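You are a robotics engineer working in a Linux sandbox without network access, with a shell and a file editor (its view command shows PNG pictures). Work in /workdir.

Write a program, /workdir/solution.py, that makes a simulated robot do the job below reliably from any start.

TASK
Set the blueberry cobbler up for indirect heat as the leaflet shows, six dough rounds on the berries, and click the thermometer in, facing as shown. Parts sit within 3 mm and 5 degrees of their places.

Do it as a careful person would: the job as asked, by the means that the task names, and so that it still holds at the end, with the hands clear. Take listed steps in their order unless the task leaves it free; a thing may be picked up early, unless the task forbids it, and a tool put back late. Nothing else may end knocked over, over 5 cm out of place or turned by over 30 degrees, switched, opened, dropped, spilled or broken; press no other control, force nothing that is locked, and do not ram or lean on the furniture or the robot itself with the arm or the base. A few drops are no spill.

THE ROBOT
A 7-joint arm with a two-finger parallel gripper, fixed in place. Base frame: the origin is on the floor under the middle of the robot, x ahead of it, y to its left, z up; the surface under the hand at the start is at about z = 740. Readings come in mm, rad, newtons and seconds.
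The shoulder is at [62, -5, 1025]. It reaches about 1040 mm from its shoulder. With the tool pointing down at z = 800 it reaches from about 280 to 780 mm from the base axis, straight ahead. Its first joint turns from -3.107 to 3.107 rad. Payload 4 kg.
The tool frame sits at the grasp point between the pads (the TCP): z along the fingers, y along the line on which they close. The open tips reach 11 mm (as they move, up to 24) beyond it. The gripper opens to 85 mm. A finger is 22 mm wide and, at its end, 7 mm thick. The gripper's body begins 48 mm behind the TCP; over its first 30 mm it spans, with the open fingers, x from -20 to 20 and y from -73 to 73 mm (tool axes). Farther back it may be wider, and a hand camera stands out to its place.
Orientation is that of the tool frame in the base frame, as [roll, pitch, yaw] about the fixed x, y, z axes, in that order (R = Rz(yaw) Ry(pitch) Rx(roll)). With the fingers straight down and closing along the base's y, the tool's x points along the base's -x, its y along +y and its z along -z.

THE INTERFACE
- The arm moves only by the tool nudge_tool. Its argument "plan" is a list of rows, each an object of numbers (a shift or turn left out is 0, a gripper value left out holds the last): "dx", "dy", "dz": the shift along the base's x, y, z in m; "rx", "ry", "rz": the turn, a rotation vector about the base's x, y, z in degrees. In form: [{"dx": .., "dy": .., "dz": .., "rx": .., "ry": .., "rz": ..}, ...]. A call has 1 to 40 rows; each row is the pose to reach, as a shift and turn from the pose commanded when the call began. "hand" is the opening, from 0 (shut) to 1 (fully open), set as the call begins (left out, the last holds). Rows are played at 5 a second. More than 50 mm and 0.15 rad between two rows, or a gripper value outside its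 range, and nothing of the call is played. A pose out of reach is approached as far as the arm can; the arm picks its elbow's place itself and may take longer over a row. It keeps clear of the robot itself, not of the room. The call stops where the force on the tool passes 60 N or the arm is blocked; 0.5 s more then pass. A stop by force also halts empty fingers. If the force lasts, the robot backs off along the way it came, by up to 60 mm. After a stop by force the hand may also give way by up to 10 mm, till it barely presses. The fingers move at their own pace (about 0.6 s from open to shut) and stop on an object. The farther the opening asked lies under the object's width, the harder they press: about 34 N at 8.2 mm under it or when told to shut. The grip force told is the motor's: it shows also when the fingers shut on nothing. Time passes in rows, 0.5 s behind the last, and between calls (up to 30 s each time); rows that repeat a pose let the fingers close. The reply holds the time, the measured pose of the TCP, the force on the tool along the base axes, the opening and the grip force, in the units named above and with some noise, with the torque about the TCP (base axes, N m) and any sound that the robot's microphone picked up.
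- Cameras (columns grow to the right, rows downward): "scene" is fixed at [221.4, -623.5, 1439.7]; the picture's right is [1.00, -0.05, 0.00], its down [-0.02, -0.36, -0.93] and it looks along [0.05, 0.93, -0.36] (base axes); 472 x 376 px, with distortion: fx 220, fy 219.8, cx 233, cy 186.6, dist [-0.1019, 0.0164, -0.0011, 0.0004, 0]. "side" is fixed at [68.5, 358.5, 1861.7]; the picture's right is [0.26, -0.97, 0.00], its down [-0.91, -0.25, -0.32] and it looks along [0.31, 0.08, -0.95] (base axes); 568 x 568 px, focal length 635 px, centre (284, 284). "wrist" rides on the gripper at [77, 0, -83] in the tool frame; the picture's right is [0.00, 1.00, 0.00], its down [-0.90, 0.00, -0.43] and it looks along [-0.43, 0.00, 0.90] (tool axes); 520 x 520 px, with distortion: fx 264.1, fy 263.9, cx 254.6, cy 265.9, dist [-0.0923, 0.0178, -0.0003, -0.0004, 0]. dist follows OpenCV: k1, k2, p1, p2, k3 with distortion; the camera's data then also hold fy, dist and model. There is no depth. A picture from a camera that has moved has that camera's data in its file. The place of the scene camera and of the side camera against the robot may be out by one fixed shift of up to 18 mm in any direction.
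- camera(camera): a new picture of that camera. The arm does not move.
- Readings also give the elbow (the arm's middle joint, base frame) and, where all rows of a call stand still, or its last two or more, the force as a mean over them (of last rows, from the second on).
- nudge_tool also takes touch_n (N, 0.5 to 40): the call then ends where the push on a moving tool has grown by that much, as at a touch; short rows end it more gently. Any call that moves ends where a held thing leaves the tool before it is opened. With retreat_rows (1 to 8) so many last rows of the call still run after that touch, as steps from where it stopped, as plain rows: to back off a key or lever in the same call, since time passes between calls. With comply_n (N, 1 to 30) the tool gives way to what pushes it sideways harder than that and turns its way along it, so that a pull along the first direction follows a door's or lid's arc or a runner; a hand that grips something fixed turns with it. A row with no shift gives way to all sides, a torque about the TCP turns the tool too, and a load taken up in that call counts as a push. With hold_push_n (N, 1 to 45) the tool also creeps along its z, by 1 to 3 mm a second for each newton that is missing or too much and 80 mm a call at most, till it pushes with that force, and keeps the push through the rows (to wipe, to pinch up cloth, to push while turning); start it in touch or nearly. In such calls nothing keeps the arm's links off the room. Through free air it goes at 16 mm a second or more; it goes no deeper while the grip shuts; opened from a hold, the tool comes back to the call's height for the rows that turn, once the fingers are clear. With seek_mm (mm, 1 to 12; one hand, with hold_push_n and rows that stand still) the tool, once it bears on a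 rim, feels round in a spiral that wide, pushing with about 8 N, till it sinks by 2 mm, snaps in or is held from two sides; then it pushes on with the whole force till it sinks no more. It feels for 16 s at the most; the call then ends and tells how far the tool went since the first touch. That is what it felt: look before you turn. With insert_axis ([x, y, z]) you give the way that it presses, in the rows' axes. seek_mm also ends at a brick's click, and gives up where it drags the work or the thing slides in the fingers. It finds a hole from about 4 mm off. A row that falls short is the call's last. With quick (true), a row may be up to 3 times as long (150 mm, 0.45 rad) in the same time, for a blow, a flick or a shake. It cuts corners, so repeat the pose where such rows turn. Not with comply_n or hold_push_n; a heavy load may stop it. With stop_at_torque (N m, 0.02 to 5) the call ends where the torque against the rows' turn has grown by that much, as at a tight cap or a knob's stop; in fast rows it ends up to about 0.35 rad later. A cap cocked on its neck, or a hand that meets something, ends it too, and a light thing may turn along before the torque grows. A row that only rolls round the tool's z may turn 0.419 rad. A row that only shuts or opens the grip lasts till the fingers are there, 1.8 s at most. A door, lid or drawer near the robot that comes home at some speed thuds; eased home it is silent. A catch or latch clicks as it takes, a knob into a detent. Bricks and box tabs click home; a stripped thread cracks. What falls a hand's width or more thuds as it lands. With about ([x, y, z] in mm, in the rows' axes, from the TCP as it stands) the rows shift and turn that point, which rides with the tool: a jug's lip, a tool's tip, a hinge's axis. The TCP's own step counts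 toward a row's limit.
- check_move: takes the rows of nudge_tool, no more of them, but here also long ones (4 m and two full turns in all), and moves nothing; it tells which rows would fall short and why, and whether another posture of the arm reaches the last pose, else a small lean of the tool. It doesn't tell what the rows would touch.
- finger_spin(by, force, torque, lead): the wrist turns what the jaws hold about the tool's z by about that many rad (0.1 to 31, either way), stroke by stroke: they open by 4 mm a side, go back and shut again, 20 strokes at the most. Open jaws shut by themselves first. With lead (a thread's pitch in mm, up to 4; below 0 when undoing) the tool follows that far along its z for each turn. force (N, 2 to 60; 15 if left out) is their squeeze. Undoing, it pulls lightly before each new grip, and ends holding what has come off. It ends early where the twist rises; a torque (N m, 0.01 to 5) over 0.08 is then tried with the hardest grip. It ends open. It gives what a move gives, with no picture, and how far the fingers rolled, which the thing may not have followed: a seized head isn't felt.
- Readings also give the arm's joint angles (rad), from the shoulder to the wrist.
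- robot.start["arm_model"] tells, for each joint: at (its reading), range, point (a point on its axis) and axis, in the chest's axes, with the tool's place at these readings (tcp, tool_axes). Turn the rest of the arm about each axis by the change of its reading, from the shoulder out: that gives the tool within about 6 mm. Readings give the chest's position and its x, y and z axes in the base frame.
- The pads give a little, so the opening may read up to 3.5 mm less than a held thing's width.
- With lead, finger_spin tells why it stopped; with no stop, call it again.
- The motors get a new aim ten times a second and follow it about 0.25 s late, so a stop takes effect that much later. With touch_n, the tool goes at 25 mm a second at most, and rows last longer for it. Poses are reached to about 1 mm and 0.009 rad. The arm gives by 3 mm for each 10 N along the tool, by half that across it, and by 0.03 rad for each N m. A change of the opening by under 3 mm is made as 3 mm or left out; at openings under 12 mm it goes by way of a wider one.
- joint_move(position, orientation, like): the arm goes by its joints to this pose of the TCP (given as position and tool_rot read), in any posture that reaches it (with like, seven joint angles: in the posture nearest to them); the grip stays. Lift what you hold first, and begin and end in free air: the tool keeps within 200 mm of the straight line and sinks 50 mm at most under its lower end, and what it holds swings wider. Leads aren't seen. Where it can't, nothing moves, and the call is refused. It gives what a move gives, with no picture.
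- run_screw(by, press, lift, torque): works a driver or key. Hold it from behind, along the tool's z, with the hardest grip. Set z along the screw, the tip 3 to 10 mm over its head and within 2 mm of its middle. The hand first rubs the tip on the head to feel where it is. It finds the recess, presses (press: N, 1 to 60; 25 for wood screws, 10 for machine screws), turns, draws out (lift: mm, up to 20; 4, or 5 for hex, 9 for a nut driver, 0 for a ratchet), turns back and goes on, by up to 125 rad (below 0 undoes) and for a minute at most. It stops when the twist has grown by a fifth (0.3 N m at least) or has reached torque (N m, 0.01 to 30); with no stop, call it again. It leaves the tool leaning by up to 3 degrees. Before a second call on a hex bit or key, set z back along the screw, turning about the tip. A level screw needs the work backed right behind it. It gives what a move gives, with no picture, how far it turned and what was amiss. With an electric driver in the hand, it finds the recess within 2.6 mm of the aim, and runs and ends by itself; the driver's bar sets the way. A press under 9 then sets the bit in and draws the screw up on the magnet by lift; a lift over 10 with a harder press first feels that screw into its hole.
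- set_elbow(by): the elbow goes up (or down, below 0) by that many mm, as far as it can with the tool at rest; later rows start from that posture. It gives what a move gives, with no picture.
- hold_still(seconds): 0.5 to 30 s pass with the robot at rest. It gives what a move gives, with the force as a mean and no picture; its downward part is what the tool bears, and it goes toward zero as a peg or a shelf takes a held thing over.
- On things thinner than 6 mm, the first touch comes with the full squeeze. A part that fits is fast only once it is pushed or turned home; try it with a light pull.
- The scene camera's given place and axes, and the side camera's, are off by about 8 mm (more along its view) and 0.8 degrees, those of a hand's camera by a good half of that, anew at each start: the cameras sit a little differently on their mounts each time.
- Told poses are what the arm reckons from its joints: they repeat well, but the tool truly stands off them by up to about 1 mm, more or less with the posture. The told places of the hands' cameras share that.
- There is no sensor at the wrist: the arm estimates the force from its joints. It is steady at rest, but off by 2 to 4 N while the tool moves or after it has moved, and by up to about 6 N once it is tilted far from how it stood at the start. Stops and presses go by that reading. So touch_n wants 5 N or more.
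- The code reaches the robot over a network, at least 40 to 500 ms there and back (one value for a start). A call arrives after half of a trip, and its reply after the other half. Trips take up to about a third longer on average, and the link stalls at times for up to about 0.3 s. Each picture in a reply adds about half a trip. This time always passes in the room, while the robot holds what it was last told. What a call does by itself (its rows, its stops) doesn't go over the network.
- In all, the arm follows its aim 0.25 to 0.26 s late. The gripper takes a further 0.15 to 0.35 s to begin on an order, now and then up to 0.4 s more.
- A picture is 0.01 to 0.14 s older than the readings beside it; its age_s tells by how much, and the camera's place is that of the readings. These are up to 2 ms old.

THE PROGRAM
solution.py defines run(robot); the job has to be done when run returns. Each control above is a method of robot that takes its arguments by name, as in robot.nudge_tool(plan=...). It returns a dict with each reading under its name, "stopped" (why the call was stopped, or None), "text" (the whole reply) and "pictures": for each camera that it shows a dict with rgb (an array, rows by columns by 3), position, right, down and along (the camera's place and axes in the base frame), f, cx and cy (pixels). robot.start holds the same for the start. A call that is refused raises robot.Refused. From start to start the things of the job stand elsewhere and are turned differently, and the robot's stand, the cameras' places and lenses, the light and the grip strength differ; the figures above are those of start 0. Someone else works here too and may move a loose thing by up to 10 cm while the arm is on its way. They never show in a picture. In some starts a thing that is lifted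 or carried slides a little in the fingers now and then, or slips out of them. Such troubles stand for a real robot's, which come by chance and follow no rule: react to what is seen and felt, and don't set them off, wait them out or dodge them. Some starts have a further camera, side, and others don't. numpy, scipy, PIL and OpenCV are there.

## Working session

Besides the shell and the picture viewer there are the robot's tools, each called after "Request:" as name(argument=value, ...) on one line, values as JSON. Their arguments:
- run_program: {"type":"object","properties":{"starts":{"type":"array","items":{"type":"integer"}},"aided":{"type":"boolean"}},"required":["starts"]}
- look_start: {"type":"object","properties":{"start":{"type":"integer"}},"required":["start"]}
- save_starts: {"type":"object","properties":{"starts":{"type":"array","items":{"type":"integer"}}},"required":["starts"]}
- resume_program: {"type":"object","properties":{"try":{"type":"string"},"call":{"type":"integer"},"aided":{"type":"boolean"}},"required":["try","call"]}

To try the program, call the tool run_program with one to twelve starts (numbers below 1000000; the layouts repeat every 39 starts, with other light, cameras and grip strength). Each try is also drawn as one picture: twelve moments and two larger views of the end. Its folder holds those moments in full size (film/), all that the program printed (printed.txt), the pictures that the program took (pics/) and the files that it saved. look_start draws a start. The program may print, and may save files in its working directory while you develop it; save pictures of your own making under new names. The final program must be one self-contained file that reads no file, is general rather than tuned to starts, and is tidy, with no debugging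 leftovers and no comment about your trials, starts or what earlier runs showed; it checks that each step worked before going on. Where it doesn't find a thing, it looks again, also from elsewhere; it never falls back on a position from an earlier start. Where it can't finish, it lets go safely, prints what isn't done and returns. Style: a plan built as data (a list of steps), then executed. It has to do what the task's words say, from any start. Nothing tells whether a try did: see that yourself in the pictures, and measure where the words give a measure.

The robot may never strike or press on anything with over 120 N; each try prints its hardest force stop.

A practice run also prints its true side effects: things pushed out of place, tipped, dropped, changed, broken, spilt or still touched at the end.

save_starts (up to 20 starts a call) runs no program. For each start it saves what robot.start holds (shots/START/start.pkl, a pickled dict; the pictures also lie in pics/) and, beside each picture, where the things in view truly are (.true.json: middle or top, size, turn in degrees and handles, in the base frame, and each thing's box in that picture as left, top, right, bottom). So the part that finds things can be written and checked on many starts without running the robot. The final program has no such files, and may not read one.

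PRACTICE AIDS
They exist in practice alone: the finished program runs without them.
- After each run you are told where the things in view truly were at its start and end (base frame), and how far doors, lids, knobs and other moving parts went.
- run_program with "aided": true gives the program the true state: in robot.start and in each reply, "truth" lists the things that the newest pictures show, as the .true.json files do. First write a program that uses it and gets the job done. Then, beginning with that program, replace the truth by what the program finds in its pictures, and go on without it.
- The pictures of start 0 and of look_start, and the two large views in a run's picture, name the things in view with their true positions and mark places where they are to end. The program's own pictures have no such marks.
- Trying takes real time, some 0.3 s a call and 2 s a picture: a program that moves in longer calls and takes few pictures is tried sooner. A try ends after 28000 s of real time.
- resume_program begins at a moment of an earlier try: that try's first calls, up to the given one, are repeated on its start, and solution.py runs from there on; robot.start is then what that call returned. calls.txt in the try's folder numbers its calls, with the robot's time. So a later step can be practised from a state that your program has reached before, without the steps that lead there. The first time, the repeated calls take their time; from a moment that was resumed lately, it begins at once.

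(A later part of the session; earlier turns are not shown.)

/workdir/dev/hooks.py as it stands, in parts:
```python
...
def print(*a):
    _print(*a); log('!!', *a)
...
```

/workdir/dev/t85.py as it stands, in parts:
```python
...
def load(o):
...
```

View /workdir/dev/v2.png

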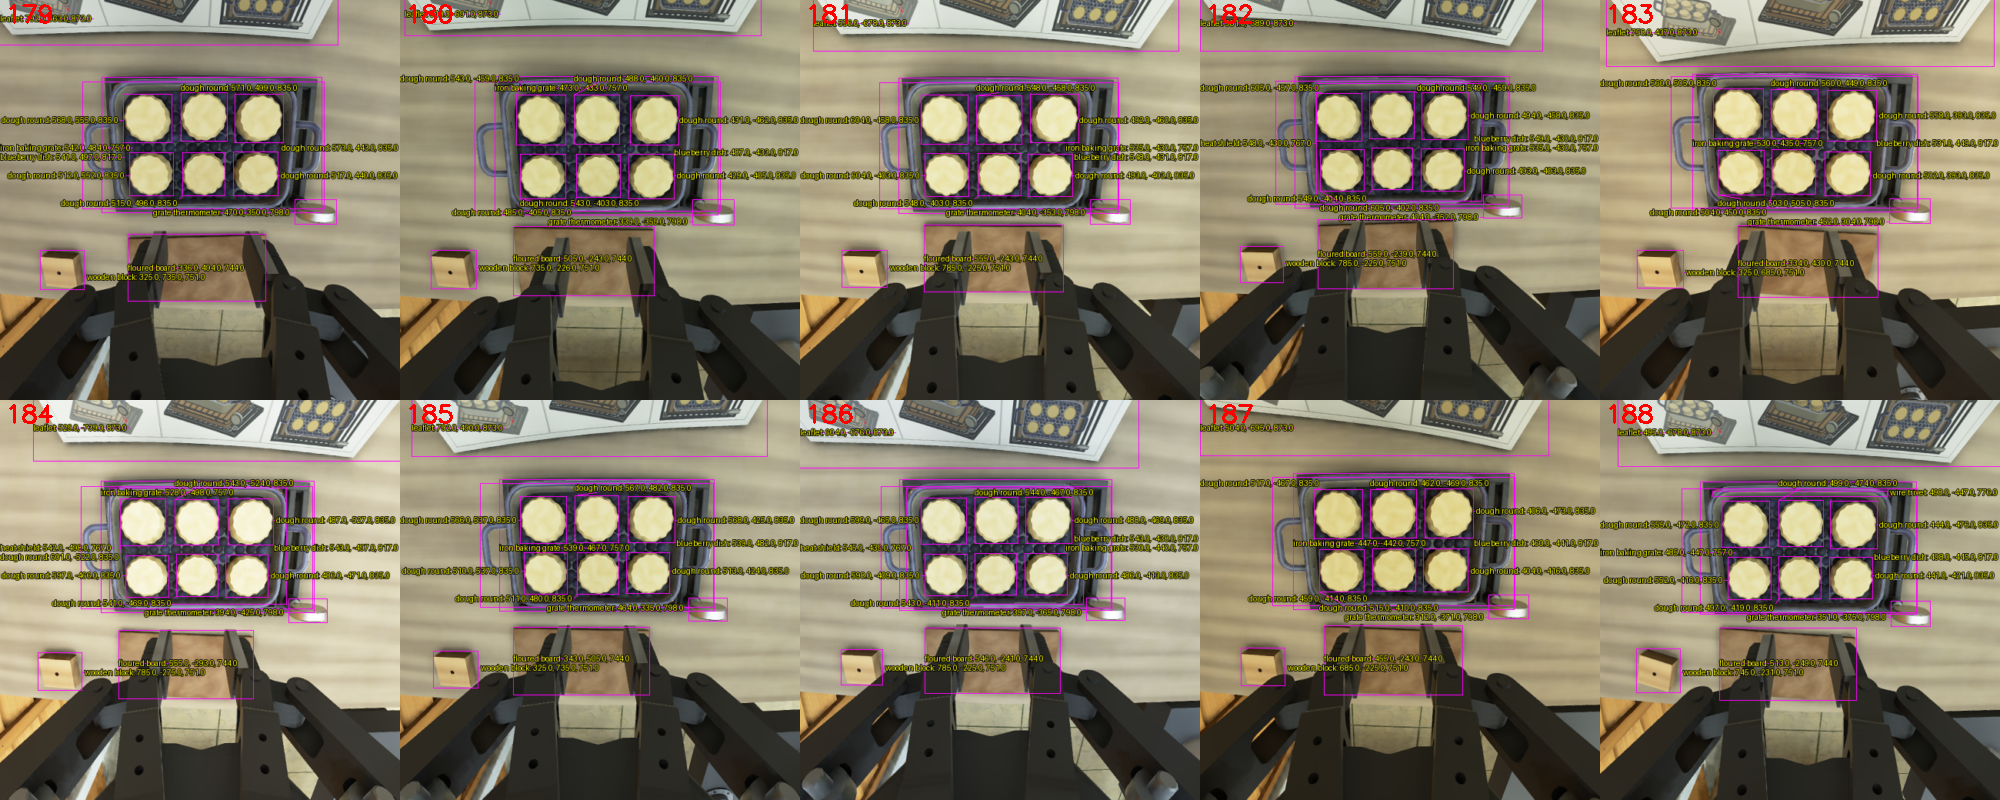

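```bash
cd /workdir; python3 - <<'E'
import json,glob
for n in (32,1007,24):
    S=set()
    for f in glob.glob(f'shots/{n}/pics/*.true.json'):
        d=json.load(open(f)); d=d if isinstance(d,list) else d['things']
        for t in d:
            if 'block' in t['name'] or 'baking' in t['name']: S.add((t['name'],tuple(t['centre']),t['yaw']))
    print(n,sorted(S))
import cv2, numpy as np
ims=[cv2.imread(f'runs/073_start188/pics/000_{k}.png') for k in ('scene','side','wrist')]
ims=[cv2.resize(x,None,fx=620/x.shape[0],fy=620/x.shape[0],interpolation=cv2.INTER_CUBIC) for x in ims if x is not None]
cv2.imwrite('dev/v2.png',np.hstack(ims))
E
python3 dev/lint.py; cmp solution.py runs/073_start188/solution.py && echo "solution.py is the one that ran"; grep -nE "open\(|pickle|truth|import " solution.py
```

```text
32 [('iron baking grate', (485.0, -447.0, 757.0), -178.0), ('wooden block', (745.0, -231.0, 751.0), 164.0)]
1007 [('iron baking grate', (485.0, -447.0, 757.0), -178.0)]
24 [('iron baking grate', (473.0, -433.0, 757.0), -178.0)]
solution.py is the one that ran
5:import re
6:from collections import namedtuple
7:from contextlib import suppress
8:from functools import lru_cache
9:from itertools import cycle, product
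10:from operator import attrgetter, itemgetter
12:import cv2
13:import numpy as np
14:from scipy import fft
15:from scipy.optimize import least_squares
16:from scipy.spatial.transform import Rotation
```

View /workdir/dev/v2.png

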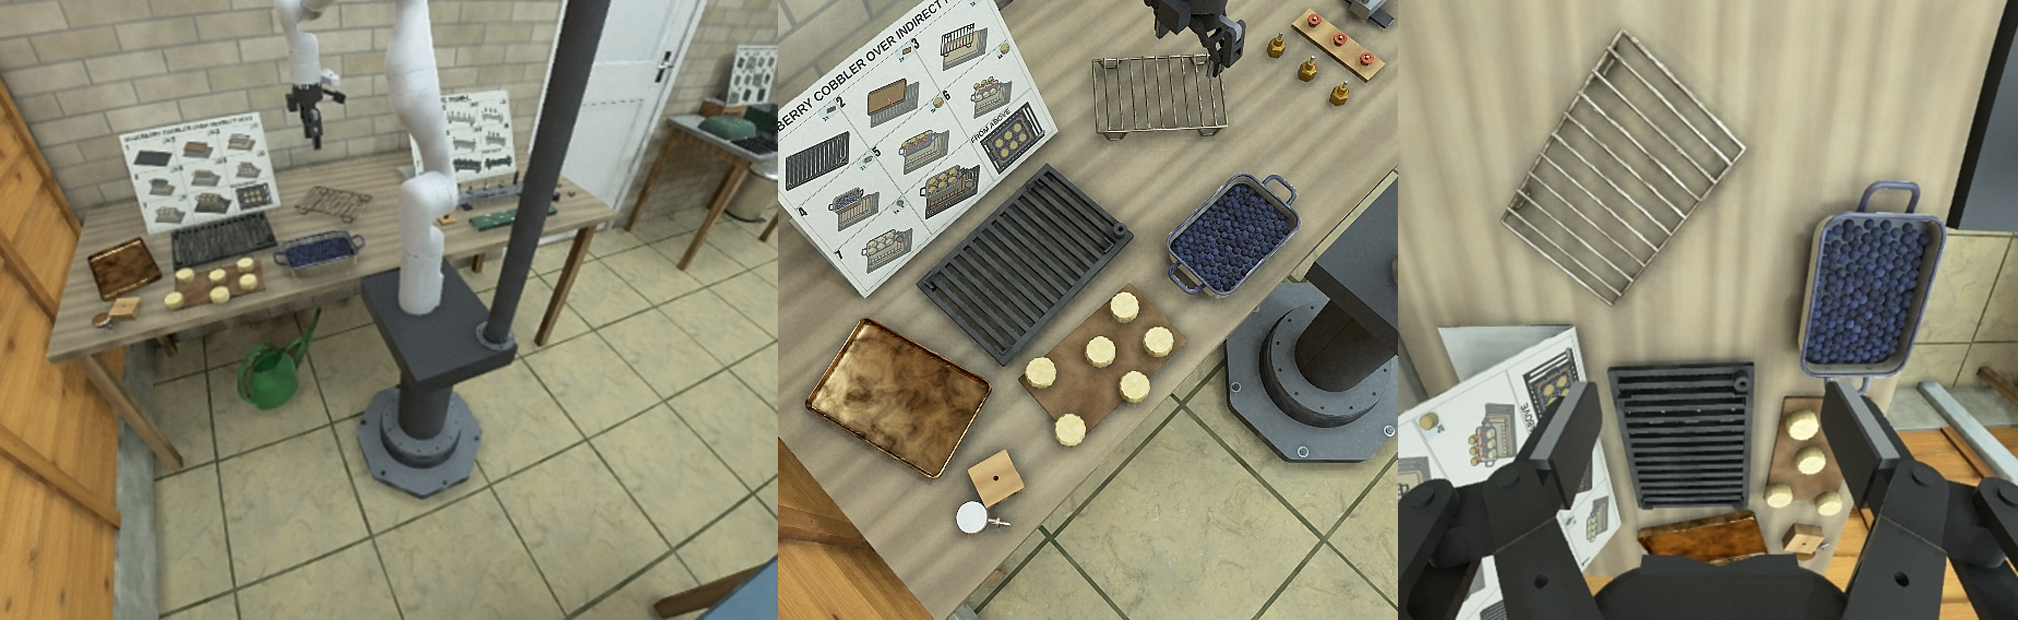

